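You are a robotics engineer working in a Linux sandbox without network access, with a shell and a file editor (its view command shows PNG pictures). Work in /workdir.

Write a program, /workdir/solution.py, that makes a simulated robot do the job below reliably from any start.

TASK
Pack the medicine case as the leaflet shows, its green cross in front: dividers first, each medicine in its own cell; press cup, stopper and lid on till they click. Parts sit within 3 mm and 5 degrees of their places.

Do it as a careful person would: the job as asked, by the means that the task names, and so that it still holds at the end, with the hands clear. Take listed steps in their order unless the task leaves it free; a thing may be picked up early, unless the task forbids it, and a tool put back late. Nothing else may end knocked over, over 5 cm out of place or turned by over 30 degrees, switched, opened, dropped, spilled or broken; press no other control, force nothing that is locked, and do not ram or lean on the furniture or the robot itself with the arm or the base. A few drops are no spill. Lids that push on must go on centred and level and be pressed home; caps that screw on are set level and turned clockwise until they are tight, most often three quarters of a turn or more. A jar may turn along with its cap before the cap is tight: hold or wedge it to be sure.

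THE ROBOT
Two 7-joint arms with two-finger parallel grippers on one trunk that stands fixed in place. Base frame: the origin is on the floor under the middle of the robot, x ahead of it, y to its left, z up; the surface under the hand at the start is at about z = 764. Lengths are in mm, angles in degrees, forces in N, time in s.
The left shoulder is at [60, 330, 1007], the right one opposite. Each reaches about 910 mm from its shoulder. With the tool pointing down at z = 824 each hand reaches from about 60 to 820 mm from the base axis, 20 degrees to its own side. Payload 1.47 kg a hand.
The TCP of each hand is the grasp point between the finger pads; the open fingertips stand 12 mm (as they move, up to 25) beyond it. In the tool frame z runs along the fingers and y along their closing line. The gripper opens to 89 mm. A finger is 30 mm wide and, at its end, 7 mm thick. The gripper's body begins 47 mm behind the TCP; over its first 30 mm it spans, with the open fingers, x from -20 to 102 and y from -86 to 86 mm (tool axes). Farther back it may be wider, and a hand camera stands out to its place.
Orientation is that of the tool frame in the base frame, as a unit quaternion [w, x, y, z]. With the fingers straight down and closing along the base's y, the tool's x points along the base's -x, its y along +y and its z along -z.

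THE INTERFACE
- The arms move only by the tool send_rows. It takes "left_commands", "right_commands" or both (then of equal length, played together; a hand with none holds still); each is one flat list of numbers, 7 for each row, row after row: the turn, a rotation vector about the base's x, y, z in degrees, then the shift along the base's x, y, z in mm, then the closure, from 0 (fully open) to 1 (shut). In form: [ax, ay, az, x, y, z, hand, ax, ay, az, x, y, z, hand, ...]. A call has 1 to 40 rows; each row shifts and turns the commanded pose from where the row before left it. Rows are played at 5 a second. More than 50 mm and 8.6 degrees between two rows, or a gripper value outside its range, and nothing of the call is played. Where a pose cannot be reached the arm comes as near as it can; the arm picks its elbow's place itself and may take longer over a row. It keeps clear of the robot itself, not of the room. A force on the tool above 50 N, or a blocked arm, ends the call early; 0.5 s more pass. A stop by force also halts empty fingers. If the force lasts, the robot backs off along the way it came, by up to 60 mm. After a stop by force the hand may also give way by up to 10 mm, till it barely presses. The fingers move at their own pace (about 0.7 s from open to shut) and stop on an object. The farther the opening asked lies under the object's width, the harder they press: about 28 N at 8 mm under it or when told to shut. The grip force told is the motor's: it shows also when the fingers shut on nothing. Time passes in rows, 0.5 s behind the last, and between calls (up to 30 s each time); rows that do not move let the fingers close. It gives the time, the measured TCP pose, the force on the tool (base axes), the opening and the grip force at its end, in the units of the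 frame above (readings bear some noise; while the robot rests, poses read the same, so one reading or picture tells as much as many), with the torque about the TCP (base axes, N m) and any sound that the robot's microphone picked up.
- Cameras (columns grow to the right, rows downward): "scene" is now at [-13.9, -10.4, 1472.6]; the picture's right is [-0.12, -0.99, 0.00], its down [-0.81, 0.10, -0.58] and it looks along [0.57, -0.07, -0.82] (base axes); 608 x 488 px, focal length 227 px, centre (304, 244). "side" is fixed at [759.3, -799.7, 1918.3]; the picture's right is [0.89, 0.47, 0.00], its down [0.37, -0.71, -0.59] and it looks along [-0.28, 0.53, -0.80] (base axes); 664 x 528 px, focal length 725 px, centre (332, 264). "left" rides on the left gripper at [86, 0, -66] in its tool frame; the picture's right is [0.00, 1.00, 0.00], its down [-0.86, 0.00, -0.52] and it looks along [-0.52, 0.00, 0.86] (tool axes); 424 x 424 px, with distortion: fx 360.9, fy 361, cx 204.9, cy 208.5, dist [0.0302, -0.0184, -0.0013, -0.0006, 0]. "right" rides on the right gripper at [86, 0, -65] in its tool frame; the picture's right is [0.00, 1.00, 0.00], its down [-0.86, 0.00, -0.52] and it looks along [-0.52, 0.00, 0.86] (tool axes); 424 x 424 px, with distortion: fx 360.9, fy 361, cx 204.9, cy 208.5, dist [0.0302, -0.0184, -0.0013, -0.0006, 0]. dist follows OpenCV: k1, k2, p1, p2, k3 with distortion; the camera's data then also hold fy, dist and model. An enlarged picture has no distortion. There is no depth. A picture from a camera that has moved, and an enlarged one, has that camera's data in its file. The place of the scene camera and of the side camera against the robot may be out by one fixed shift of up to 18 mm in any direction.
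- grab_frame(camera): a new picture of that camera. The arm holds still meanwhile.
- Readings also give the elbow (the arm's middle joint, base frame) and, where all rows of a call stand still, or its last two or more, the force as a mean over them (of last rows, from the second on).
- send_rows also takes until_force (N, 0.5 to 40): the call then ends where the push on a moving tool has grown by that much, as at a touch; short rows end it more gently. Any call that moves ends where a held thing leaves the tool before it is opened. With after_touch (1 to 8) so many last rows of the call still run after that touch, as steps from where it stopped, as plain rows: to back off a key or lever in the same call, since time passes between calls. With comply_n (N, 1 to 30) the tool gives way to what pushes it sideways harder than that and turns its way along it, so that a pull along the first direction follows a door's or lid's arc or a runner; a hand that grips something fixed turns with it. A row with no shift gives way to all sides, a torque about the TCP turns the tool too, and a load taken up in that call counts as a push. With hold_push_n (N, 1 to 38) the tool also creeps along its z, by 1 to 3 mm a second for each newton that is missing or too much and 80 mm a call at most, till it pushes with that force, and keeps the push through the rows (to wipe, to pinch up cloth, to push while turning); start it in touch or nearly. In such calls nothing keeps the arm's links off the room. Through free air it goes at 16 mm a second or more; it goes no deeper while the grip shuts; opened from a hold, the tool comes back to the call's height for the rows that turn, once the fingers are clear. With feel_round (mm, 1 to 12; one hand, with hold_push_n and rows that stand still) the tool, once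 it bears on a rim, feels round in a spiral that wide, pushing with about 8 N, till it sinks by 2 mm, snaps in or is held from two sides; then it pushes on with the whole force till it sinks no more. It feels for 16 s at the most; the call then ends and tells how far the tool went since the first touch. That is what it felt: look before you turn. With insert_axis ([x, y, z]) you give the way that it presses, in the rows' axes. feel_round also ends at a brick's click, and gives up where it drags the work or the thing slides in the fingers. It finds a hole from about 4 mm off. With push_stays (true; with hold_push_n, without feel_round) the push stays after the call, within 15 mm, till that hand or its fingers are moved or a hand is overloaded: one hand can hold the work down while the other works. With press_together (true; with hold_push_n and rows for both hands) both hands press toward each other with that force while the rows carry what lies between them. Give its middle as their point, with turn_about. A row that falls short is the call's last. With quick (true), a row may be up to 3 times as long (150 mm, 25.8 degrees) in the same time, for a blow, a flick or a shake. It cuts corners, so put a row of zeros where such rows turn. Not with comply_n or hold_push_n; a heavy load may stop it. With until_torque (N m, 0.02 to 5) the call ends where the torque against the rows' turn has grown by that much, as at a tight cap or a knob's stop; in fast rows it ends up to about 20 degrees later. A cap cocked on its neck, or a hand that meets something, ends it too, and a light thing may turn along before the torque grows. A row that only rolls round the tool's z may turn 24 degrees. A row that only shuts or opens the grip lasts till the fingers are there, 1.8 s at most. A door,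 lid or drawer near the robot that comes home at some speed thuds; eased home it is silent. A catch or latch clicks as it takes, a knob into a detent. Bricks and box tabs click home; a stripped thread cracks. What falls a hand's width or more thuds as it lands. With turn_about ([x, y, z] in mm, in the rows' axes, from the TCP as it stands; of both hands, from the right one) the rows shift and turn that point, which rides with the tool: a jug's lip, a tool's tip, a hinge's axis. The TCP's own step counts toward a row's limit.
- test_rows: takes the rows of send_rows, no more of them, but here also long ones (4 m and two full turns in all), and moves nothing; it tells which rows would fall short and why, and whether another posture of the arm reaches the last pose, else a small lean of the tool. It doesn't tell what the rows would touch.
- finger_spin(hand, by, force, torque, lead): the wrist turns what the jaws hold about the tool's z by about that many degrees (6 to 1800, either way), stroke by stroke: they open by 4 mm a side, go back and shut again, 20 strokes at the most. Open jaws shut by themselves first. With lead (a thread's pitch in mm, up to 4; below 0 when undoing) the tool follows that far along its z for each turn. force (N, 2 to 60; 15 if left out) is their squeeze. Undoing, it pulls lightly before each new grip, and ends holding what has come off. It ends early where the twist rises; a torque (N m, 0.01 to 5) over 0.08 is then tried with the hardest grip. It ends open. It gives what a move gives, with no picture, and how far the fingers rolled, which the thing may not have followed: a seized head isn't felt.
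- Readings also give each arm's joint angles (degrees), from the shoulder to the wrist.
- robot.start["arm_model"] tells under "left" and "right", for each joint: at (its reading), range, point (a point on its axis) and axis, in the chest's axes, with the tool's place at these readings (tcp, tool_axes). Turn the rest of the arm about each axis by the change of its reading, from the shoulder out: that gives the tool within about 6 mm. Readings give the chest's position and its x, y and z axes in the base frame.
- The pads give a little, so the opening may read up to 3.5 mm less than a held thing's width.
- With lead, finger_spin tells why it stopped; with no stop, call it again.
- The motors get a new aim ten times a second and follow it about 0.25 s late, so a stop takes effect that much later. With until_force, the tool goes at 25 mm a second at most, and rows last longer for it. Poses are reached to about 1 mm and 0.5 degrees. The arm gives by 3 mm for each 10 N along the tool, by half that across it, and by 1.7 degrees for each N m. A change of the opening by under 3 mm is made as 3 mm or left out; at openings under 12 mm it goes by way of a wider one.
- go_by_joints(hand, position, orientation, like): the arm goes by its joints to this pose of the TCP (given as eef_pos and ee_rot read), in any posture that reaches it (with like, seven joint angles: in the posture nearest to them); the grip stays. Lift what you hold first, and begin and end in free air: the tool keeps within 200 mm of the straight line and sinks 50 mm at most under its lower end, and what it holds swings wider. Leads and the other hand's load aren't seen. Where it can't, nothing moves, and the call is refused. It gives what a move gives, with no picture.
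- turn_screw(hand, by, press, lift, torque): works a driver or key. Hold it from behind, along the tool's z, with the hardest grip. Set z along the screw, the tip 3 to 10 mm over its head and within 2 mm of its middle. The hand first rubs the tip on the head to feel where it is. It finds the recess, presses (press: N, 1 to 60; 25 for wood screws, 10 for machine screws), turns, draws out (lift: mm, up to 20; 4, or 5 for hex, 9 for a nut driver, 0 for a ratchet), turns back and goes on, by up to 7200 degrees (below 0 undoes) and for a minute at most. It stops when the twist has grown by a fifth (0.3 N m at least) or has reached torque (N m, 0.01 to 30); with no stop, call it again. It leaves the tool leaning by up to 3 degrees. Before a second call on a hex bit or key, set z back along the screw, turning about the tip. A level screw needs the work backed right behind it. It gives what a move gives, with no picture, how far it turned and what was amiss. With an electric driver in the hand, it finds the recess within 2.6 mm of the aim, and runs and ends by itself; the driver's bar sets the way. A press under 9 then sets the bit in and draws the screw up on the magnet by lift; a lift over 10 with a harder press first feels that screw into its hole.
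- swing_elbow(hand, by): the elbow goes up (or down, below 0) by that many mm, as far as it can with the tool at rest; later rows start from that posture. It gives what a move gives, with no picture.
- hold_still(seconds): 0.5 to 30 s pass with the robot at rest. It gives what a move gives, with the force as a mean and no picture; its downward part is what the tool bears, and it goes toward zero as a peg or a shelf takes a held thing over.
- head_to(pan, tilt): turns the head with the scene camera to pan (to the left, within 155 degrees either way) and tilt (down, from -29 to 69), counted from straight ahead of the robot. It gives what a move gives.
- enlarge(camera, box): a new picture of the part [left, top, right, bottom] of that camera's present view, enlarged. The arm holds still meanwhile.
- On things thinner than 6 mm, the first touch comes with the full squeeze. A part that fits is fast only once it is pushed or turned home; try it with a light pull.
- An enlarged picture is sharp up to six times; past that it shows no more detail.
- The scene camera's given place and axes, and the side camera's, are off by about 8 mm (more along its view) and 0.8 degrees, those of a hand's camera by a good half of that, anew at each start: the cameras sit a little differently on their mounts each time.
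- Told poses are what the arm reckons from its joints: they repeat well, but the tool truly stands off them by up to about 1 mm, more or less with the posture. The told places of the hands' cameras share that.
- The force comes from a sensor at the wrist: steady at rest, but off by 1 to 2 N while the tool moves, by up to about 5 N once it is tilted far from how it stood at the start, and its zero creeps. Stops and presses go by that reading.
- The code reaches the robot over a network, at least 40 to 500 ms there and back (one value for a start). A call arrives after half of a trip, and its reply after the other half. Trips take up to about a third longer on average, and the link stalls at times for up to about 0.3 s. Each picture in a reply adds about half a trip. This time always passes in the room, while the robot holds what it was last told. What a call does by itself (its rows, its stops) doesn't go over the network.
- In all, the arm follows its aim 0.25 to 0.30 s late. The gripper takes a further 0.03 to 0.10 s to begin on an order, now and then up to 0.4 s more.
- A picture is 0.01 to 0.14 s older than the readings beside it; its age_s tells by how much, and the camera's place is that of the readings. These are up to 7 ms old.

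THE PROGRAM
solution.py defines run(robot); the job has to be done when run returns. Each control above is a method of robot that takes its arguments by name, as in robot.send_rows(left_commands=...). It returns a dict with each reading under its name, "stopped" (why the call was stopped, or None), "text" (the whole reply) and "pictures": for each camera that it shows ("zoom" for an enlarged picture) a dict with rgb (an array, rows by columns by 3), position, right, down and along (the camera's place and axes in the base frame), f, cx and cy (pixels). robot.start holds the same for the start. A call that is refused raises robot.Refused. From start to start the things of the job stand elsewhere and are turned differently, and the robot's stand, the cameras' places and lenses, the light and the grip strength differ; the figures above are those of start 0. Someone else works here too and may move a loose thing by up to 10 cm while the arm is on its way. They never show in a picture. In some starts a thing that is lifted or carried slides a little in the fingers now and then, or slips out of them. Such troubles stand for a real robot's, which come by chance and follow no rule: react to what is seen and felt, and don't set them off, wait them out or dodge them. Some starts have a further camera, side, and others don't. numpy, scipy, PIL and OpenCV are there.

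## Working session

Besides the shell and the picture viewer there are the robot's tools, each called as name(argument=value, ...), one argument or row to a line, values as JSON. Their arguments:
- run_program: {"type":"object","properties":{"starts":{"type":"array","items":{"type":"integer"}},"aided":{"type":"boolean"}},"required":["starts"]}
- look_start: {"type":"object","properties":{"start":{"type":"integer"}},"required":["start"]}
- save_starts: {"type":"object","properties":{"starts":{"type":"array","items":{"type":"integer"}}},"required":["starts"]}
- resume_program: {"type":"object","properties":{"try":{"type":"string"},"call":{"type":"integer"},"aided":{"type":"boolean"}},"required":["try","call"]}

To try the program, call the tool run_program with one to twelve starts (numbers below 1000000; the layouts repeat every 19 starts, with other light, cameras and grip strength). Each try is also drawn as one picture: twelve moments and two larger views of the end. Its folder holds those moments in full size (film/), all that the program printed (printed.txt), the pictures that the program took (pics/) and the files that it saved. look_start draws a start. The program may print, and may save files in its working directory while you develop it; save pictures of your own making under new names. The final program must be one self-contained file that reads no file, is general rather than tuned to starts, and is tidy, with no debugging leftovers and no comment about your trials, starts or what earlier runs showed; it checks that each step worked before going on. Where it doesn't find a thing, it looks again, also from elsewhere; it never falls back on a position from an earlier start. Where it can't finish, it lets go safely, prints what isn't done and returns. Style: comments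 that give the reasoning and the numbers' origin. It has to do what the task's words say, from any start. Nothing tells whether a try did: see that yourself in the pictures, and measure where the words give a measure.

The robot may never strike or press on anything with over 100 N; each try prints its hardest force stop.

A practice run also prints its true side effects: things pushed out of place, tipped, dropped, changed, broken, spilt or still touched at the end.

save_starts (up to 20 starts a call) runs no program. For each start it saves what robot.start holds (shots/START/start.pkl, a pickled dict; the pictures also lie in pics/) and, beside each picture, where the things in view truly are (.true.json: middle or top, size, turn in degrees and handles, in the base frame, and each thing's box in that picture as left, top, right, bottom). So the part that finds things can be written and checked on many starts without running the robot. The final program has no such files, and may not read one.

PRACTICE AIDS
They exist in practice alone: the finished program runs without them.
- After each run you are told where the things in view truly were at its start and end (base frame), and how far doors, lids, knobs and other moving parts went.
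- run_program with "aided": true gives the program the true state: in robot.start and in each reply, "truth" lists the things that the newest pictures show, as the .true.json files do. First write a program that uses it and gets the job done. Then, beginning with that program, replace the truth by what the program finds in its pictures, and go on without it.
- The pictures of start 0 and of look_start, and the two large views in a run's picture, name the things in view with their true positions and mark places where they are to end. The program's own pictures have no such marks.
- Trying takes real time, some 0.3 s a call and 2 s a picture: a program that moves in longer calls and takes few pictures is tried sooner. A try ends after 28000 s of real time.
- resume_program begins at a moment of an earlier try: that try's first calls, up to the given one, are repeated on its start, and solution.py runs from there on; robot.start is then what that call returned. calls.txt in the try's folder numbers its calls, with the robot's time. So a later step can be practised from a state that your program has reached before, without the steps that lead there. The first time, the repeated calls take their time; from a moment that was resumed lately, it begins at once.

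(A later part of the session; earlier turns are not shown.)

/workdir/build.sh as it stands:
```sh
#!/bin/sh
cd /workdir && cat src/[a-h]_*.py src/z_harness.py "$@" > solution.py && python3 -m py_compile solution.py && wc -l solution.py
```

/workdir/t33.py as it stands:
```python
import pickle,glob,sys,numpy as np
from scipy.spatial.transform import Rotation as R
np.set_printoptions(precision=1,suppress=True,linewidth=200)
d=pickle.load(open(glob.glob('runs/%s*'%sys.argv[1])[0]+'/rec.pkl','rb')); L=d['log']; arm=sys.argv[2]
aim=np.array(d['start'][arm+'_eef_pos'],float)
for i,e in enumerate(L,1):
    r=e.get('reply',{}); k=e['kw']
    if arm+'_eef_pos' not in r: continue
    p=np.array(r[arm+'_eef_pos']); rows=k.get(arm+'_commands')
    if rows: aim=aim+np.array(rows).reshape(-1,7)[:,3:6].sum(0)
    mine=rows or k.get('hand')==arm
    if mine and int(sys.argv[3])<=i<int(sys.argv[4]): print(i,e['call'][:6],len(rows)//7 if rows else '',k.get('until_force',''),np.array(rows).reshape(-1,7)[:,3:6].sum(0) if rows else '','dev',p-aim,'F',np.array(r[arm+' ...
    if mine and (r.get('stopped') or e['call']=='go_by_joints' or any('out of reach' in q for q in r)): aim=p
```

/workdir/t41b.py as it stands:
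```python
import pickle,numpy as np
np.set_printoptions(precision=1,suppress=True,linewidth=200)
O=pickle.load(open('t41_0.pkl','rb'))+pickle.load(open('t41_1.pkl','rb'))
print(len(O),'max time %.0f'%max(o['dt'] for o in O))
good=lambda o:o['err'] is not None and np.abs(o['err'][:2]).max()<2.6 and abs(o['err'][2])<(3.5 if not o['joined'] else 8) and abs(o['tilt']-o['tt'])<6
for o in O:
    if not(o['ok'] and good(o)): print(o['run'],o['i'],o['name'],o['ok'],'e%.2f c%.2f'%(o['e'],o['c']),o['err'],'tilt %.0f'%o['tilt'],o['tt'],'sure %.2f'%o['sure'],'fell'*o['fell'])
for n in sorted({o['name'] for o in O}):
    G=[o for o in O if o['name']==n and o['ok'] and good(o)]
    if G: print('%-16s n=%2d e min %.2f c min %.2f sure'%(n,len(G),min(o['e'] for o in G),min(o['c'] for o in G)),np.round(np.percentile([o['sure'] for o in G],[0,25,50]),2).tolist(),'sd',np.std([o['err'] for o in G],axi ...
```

```bash
cd /workdir && cut -c1-170 runs/016_start57/log.txt | sed -n 1,200p | grep -v "^c[0-9]* t[0-9]* \(off\|hover\|closed\)" | head -90; python3 t33.py 016 left 0 100 | grep -v "^[0-9]* send_r 1 " | cut -c1-120 | head -50; python3 t41b.py
```

```text
c11 t22 calib  [432.7  11.  771.2] 72
c13 t25 calib  [431.9   7.4 771.5] 80
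c16 t29 calib  [427.5   6.6 772.1] 78
c18 t32 calib  [427.6   6.5 772.2] 74
c20 t35 calib  [425.8  10.5 771.9] 71
c22 t38 calib  [428.7  13.3 771.5] 80
c27 t49 calib  [427.6  12.2 771.8] 77
c29 t52 calib  [426.6   9.5 771.6] 78
c32 t56 calib  [430.2   8.4 771. ] 74
c34 t59 calib  [429.4   8.3 771.3] 77
c36 t62 calib  [431.1  10.7 770.9] 75
c38 t66 calib  [430.   12.6 771.2] 82
c53 t87 stock lid at [584.6  10.3 770.3] tilt 0.0 e0.63 c0.67 s1.2
c53 t87 stock long divider at [534.4 300.7 774. ] tilt 0.0 e0.73 c0.48 s1.5
c53 t87 stock short divider 1 at [413.5 220.2 772.7] tilt 2.1 e0.67 c0.40 s1.7
c53 t87 stock short divider 2 at [459.7 220.6 772.9] tilt 0.0 e0.61 c0.37 s1.9
c53 t87 stock lotion at [ 362.2 -437.   781.9] tilt 89.4 e0.64 c0.65 s1.5
c53 t87 stock plasters at [ 397.3 -153.9  771.4] tilt 0.0 e0.70 c0.60 s1.7
c53 t87 stock saline at [ 502.9 -386.2  771.6] tilt 0.0 e0.64 c0.84 s3.5
c53 t87 stock syrup at [ 434.6 -334.   771.9] tilt 0.0 e0.64 c0.60 s3.0
c53 t87 stock eye drops at [ 337.3 -107.3  769.3] tilt 0.0 e0.69 c0.57 s1.0
c53 t87 stock balm at [ 428.5 -222.7  770.6] tilt 0.0 e0.53 c0.69 s3.4
c53 t87 stock tablet tube at [ 230.9 -287.4  788.7] tilt 98.7 e0.42 c0.67 s1.8
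c53 t87 stock cup at [ 736.3 -256.6  763.6] tilt 0.0 e0.73 c0.83 s2.0
c53 t87 stock gauze at [ 329.2 -218.4  771.6] tilt 0.0 e0.53 c0.65 s1.1
c53 t87 stock stopper at [ 551.7 -282.   773.2] tilt 0.0 e0.62 c0.87 s4.0
c57 t111 measure long divider at [534.2 300.1 771.5] tilt 0.0 e0.74 c0.26 s1.3 True
c57 t111 plan long divider left 1.6 3 True False 0
c71 t146 held long divider at [429.   11.2 835.9] tilt 0.3 e0.64 c0.64 s1.2 [ 1.  -0.9 -0.4 -0.1  0.1  0.1]
c74 t149 held long divider at [429.3  12.4 815.8] tilt 0.3 e0.75 c0.62 s1.2 [ 0.9 -0.1 -0.2  0.4 -0.1  0. ]
c76 t156 down long divider 0.3 [-0.4 -0.1  0.6] [ 0.7 -0.7  0.3  0.1  0.2 -0.1]
c81 t161 inspect long divider at [430.   10.9 776.3] tilt 0.0 e0.81 c0.48 s1.0
c85 t168 measure short divider 1 at [414.4 220.1 772.1] tilt 0.0 e0.79 c0.25 s1.3 True
c85 t168 stock short divider 3 at [369.3 220.1 771.9] tilt 0.0 e0.64 c0.38 s2.0
c85 t168 plan short divider 1 left 1.2 3 True False 0
c98 t202 held short divider 1 at [429.7 -40.2 836.4] tilt 0.4 e0.88 c0.72 s1.4 [-0.2  0.  -0.6  0.3 -0.1  0.1]
c101 t205 held short divider 1 at [429.8 -40.7 815.8] tilt 0.3 e0.86 c0.72 s1.4 [ 0.1  0.4 -0.1 -0.1  0.  -0. ]
c103 t212 down short divider 1 0.7 [ 0.  -0.4  1.1] [ 0.6  0.1  0.7  0.1 -0.   0.1]
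c108 t217 inspect short divider 1 at [432.7 -41.1 776.4] tilt 0.0 e0.77 c0.82 s1.4
c112 t224 measure short divider 2 at [459.5 220.2 772.4] tilt 0.0 e0.80 c0.53 s1.5 True
c112 t224 plan short divider 2 left 0.7 3 True False 0
c124 t244 held short divider 2 at [429.8   9.3 835.9] tilt 0.3 e0.79 c0.64 s0.9 [-0.3 -0.3  0.2  0.2  0.2  0.5]
c127 t247 held short divider 2 at [430.1   9.7 816.5] tilt 0.1 e0.86 c0.66 s0.9 [-0.1  0.2 -0.3  0.1  0.  -0.1]
c129 t254 down short divider 2 0.6 [0.  0.2 0.7] [-0.2 -0.   0.6 -0.1 -0.2 -0. ]
c134 t258 inspect short divider 2 at [427.2   9.5 776.2] tilt 0.0 e0.73 c0.78 s1.4
c139 t267 measure short divider 3 at [369.4 220.1 771.9] tilt 0.0 e0.66 c0.56 s2.0 True
c139 t267 plan short divider 3 left 1.9 3 True False 0
c150 t282 held short divider 3 at [428.6  60.3 835.8] tilt 1.4 e0.84 c0.73 s1.4 [-0.9  0.  -0.1  0.5 -1.5 -0. ]
c153 t285 held short divider 3 at [429.5  59.5 815.4] tilt 0.2 e0.81 c0.76 s1.3 [-0.1  0.5  0.6 -0.1 -0.2 -0.2]
c155 t292 down short divider 3 0.3 [-0.1  0.   0.6] [ 0.2 -0.3  0.3 -0.1  0.1  0.2]
c160 t296 inspect short divider 3 at [429.6  60.1 776.4] tilt 0.0 e0.83 c0.83 s1.5
c167 t307 measure plasters at [ 397.3 -154.3  772.3] tilt 0.0 e0.63 c0.72 s2.0 True
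c167 t307 plan plasters right 0.3 31 True False 0
c178 t327 held plasters at [457.4 -66.  835.1] tilt 0.5 e0.68 c0.73 s1.4 [-0.4 -0.4  1.1  0.4 -0.   1.6]
c181 t330 held plasters at [456.3 -67.6 815.5] tilt 0.6 e0.72 c0.74 s1.4 [ 0.2  0.5  0.3 -0.2 -0.2 -0.8]
>> ution.py", line 1860, in put
    if self.slide_down(arm, tool, 2.5 if is_divider else 5) < (22 if is_divider else 5):
       ~~~~~~~~~~~~~~~^^^^^^^^^^^^^^^^^^^^^^^^^^^^^^^^^^^^^
  File "solution.py", line 1826, in slide_down
    arm.move(*[shifted(tool, Z * z) for z in range(5, -6, -1) if z < left], step=2.5, touch=touch)
    ~~~~~~~~^^^^^^^^^^^^^^^^^^^^^^^^^^^^^^^^^^^^^^^^^^^^^^^^^^^^^^^^^^^^^^^^^^^^^^^^^^^^^^^^^^^^^^
  File "solution.py", line 710, in move
    if why := self.ended_early(self.link.call("send_rows", **options)):
                               ~~~~~~~~~~~~~~^^^^^^^^^^^^^^^^^^^^^^^^
  File "solution.py", line 567, in call
    reply = getattr(self.robot, control)(**arguments)
  File "solution.py", line 2129, in f
    if s.log and s.now > _LIMIT[0]: raise RuntimeError('time limit')
                                    ^^^^^^^^^^^^^^^^^^^^^^^^^^^^^^^^
RuntimeError: time limit

>> wall 672 s, cpu 68 s, 182 calls, 62 pictures
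2 send_r 9  [-48.9 371.   -8.2] dev [-0.7  0.4 -0.9] F [-0.1 -0.1 -0.6] w 88.9 
3 go_by_    dev [ 0.   0.1 -0.5] F [-0.3 -0.1  0. ] w 88.9 
9 go_by_    dev [ 104.2 -180.5  -47.5] F [ 0.3 -0.3  0.8] w 88.9 
10 go_by_    dev [ -26.1 -216.4  -57.7] F [ 0.   0.1 -0.1] w 88.9 
12 go_by_    dev [ 53.8 -42.9   1.1] F [-0.1 -0.3  0.2] w 88.9 
14 go_by_    dev [-41.7  -5.9  -5.3] F [ 0.1 -0.2  0.2] w 88.9 
15 go_by_    dev [-39.6  30.2  -3.2] F [ 0.1  0.  -0.1] w 88.9 
17 go_by_    dev [ 47.  -47.7  13.1] F [-0.2 -0.6  0.1] w 88.9 
19 go_by_    dev [ -7.5 -16.1  -0.7] F [-0.2  0.1 -0.2] w 88.9 
21 go_by_    dev [-47.3  21.6  -6.7] F [ 0.  -0.2  0. ] w 88.9 
23 go_by_    dev [ 59.7 269.9  67.4] F [-0.2 -0.1  0.1] w 88.9 
24 go_by_    dev [-103.3  187.9   40.2] F [-0.2 -0.3  0.3] w 88.9 
41 go_by_    dev [ 147.1 -180.9  -17.5] F [-0.1 -0.1  0. ] w 88.9 
43 go_by_    dev [  99.7 -209.1    0.1] F [-0.3 -0.1  0.3] w 88.9 
54 go_by_    dev [ 16.1 161.9 -87.5] F [-0.1  0.  -0.2] w 88.9 
56 go_by_    dev [-16.7 129.1  -0.9] F [-0.1  0.  -0.2] w 88.9 
58 go_by_    dev [ -41.1  -71.1 -126.8] F [-0.1  0.3 -0.1] w 88.9 
61 send_r 9 5.0 [  0.   0. -45.] dev [-0.2 -1.   0.3] F [0.1 0.1 0. ] w 20.9 
63 send_r 4  [ 0.  0. 45.] dev [ 0.  -0.5  0.9] F [ 0.3  0.2 -0.3] w 2.9 
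64 send_r 2  [ 0.   0.  43.8] dev [-0.2 -0.4 -0.2] F [-0.1  0.4 -0.4] w 2.9 
65 go_by_    dev [-104.7 -289.2    0.1] F [ 0.1  0.  -0.3] w 2.9 
66 send_r 2  [  0.    0.  -24.5] dev [ 0.2 -1.2  0.1] F [ 0.1  0.2 -0.5] w 2.9 
72 send_r 5 4.0 [  0.8   0.4 -20.2] dev [ 0.1 -1.3 -0.3] F [ 0.   0.2 -0.4] w 2.9 
76 send_r 24 4.0 [  0.   0. -45.] dev [ 0.5 -1.9  5.4] F [-0.3  0.1  0.3] w 2.9 stopped in row 22 (l
78 send_r 5  [ 0.  0. 45.] dev [-0.6  0.7  0.3] F [-0.5  0.1 -0.2] w 20.9 
82 go_by_    dev [ 20.6 250.3  79.6] F [ 0.1  0.1 -0.1] w 88.9 
84 go_by_    dev [-10.5 -86.4   0.1] F [ 0.   0.  -0.4] w 88.9 
86 go_by_    dev [-26.  21. -83.] F [ 0.1  0.  -0.2] w 88.9 
89 send_r 9 5.0 [  0.   0. -45.] dev [ 0.2 -0.7 -0.4] F [ 0.  -0.1 -0.3] w 20.9 
91 send_r 4  [ 0.  0. 45.] dev [-0.3 -0.2 -0.1] F [ 0.1  0.2 -0.3] w 2.9 
93 go_by_    dev [ -11.2 -234.4   -0.1] F [-0.2 -0.6 -0.7] w 2.9 
99 send_r 5 4.0 [  0.4  -1.  -20.7] dev [-0.4  1.4  0. ] F [-0.1  0.1 -0.3] w 2.9 
158 max time 14
38 277 plasters True e0.79 c0.78 [-0.4  0.5  0.9] tilt 180 0 sure 0.01 
45 71 long divider True e0.77 c0.49 [ 2.9 -1.2 -1. ] tilt 0 0 sure 0.19 
45 178 short divider 2 True e0.75 c0.73 [3.1 0.6 0.2] tilt 0 1 sure 0.14 
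48 164 short divider 2 False e0.53 c0.27 [91.  39.6 -0.8] tilt 33 0 sure 0.00 
48 195 short divider 2 False e0.74 c0.30 [104.2   5.8 -23.7] tilt 31 0 sure 0.00 fell
48 226 short divider 2 False e0.82 c0.62 [ 96.5  27.  -16.2] tilt 8 0 sure 0.00 fell
39 279 gauze False e0.21 c0.21 [229.8 727.7 -15.8] tilt 91 0 sure 0.00 
39 292 gauze False e0.38 c0.74 [391.5 395.1 -27.4] tilt 87 0 sure 0.00 
39 296 gauze False e0.40 c0.72 [391.7 395.9 -27.6] tilt 90 0 sure 0.00 
42 70 long divider True e0.78 c0.51 [-2.7  1.8  0.2] tilt 0 0 sure 0.19 
42 199 short divider 3 True e0.74 c0.73 [-3.7  0.5  0.7] tilt 0 0 sure 0.18 
47 70 long divider True e0.78 c0.52 [-2.9  1.3  1.3] tilt 0 0 sure 0.23 
47 461 stopper True e0.64 c0.83 [-0.3  1.3  4. ] tilt 0 0 sure 0.42 
50 348 gauze False e0.16 c0.00 [-60.  -39.5 -16.6] tilt 91 0 sure 0.00 
balm             n= 3 e min 0.55 c min 0.74 sure [0.47, 0.51, 0.56] sd [0.7 0.3 0.2]
cup              n= 9 e min 0.59 c min 0.54 sure [0.07, 0.16, 0.18] sd [0.9 0.7 0.9]
eye drops        n= 5 e min 0.59 c min 0.76 sure [0.85, 0.92, 0.96] sd [0.6 0.4 0.3]
gauze            n= 9 e min 0.45 c min 0.60 sure [0.28, 0.44, 0.53] sd [0.6 0.4 0.7]
lid              n= 2 e min 0.55 c min 0.79 sure [2.48, 2.5, 2.52] sd [0.9 0.2 0.2]
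long divider     n=11 e min 0.64 c min 0.48 sure [0.12, 0.18, 0.19] sd [1.  0.7 0.9]
lotion           n= 4 e min 0.63 c min 0.74 sure [0.89, 0.97, 1.01] sd [0.9 0.3 0.5]
plasters         n=13 e min 0.56 c min 0.64 sure [0.32, 0.93, 1.5] sd [0.7 0.6 0.3]
saline           n= 6 e min 0.57 c min 0.65 sure [0.1, 1.92, 2.38] sd [1.2 0.2 0.4]
short divider 1  n=19 e min 0.65 c min 0.43 sure [0.0, 0.1, 0.13] sd [1.2 0.4 0.6]
short divider 2  n=12 e min 0.73 c min 0.57 sure [0.03, 0.12, 0.14] sd [1.3 0.4 0.8]
short divider 3  n=17 e min 0.71 c min 0.55 sure [0.01, 0.13, 0.15] sd [1.2 0.6 0.8]
stopper          n= 6 e min 0.53 c min 0.69 sure [0.43, 0.44, 0.47] sd [0.8 0.3 0.3]
syrup            n=10 e min 0.55 c min 0.57 sure [0.65, 0.79, 0.89] sd [0.6 0.8 0.5]
tablet tube      n=18 e min 0.52 c min 0.60 sure [0.48, 0.9, 1.43] sd [0.7 0.6 2.4]
```

```bash
cd /workdir && ./build.sh && cp -r src src_v3 && tail -4 v/t20.txt
```

```text
2163 solution.py
15 cup: direct right cost 6.6 w30 z18 lean 30 1s
16 cup: direct right cost 5.2 w30 z14 lean 20 1s | lotion: stand right cost 8.3 w40 z41 lean 20 1s | lid: direct left cost 5.9 w79 z78 lean 30 0s
17 lotion: stand right cost 9.4 w40 z41 lean 40 3s
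18 
```

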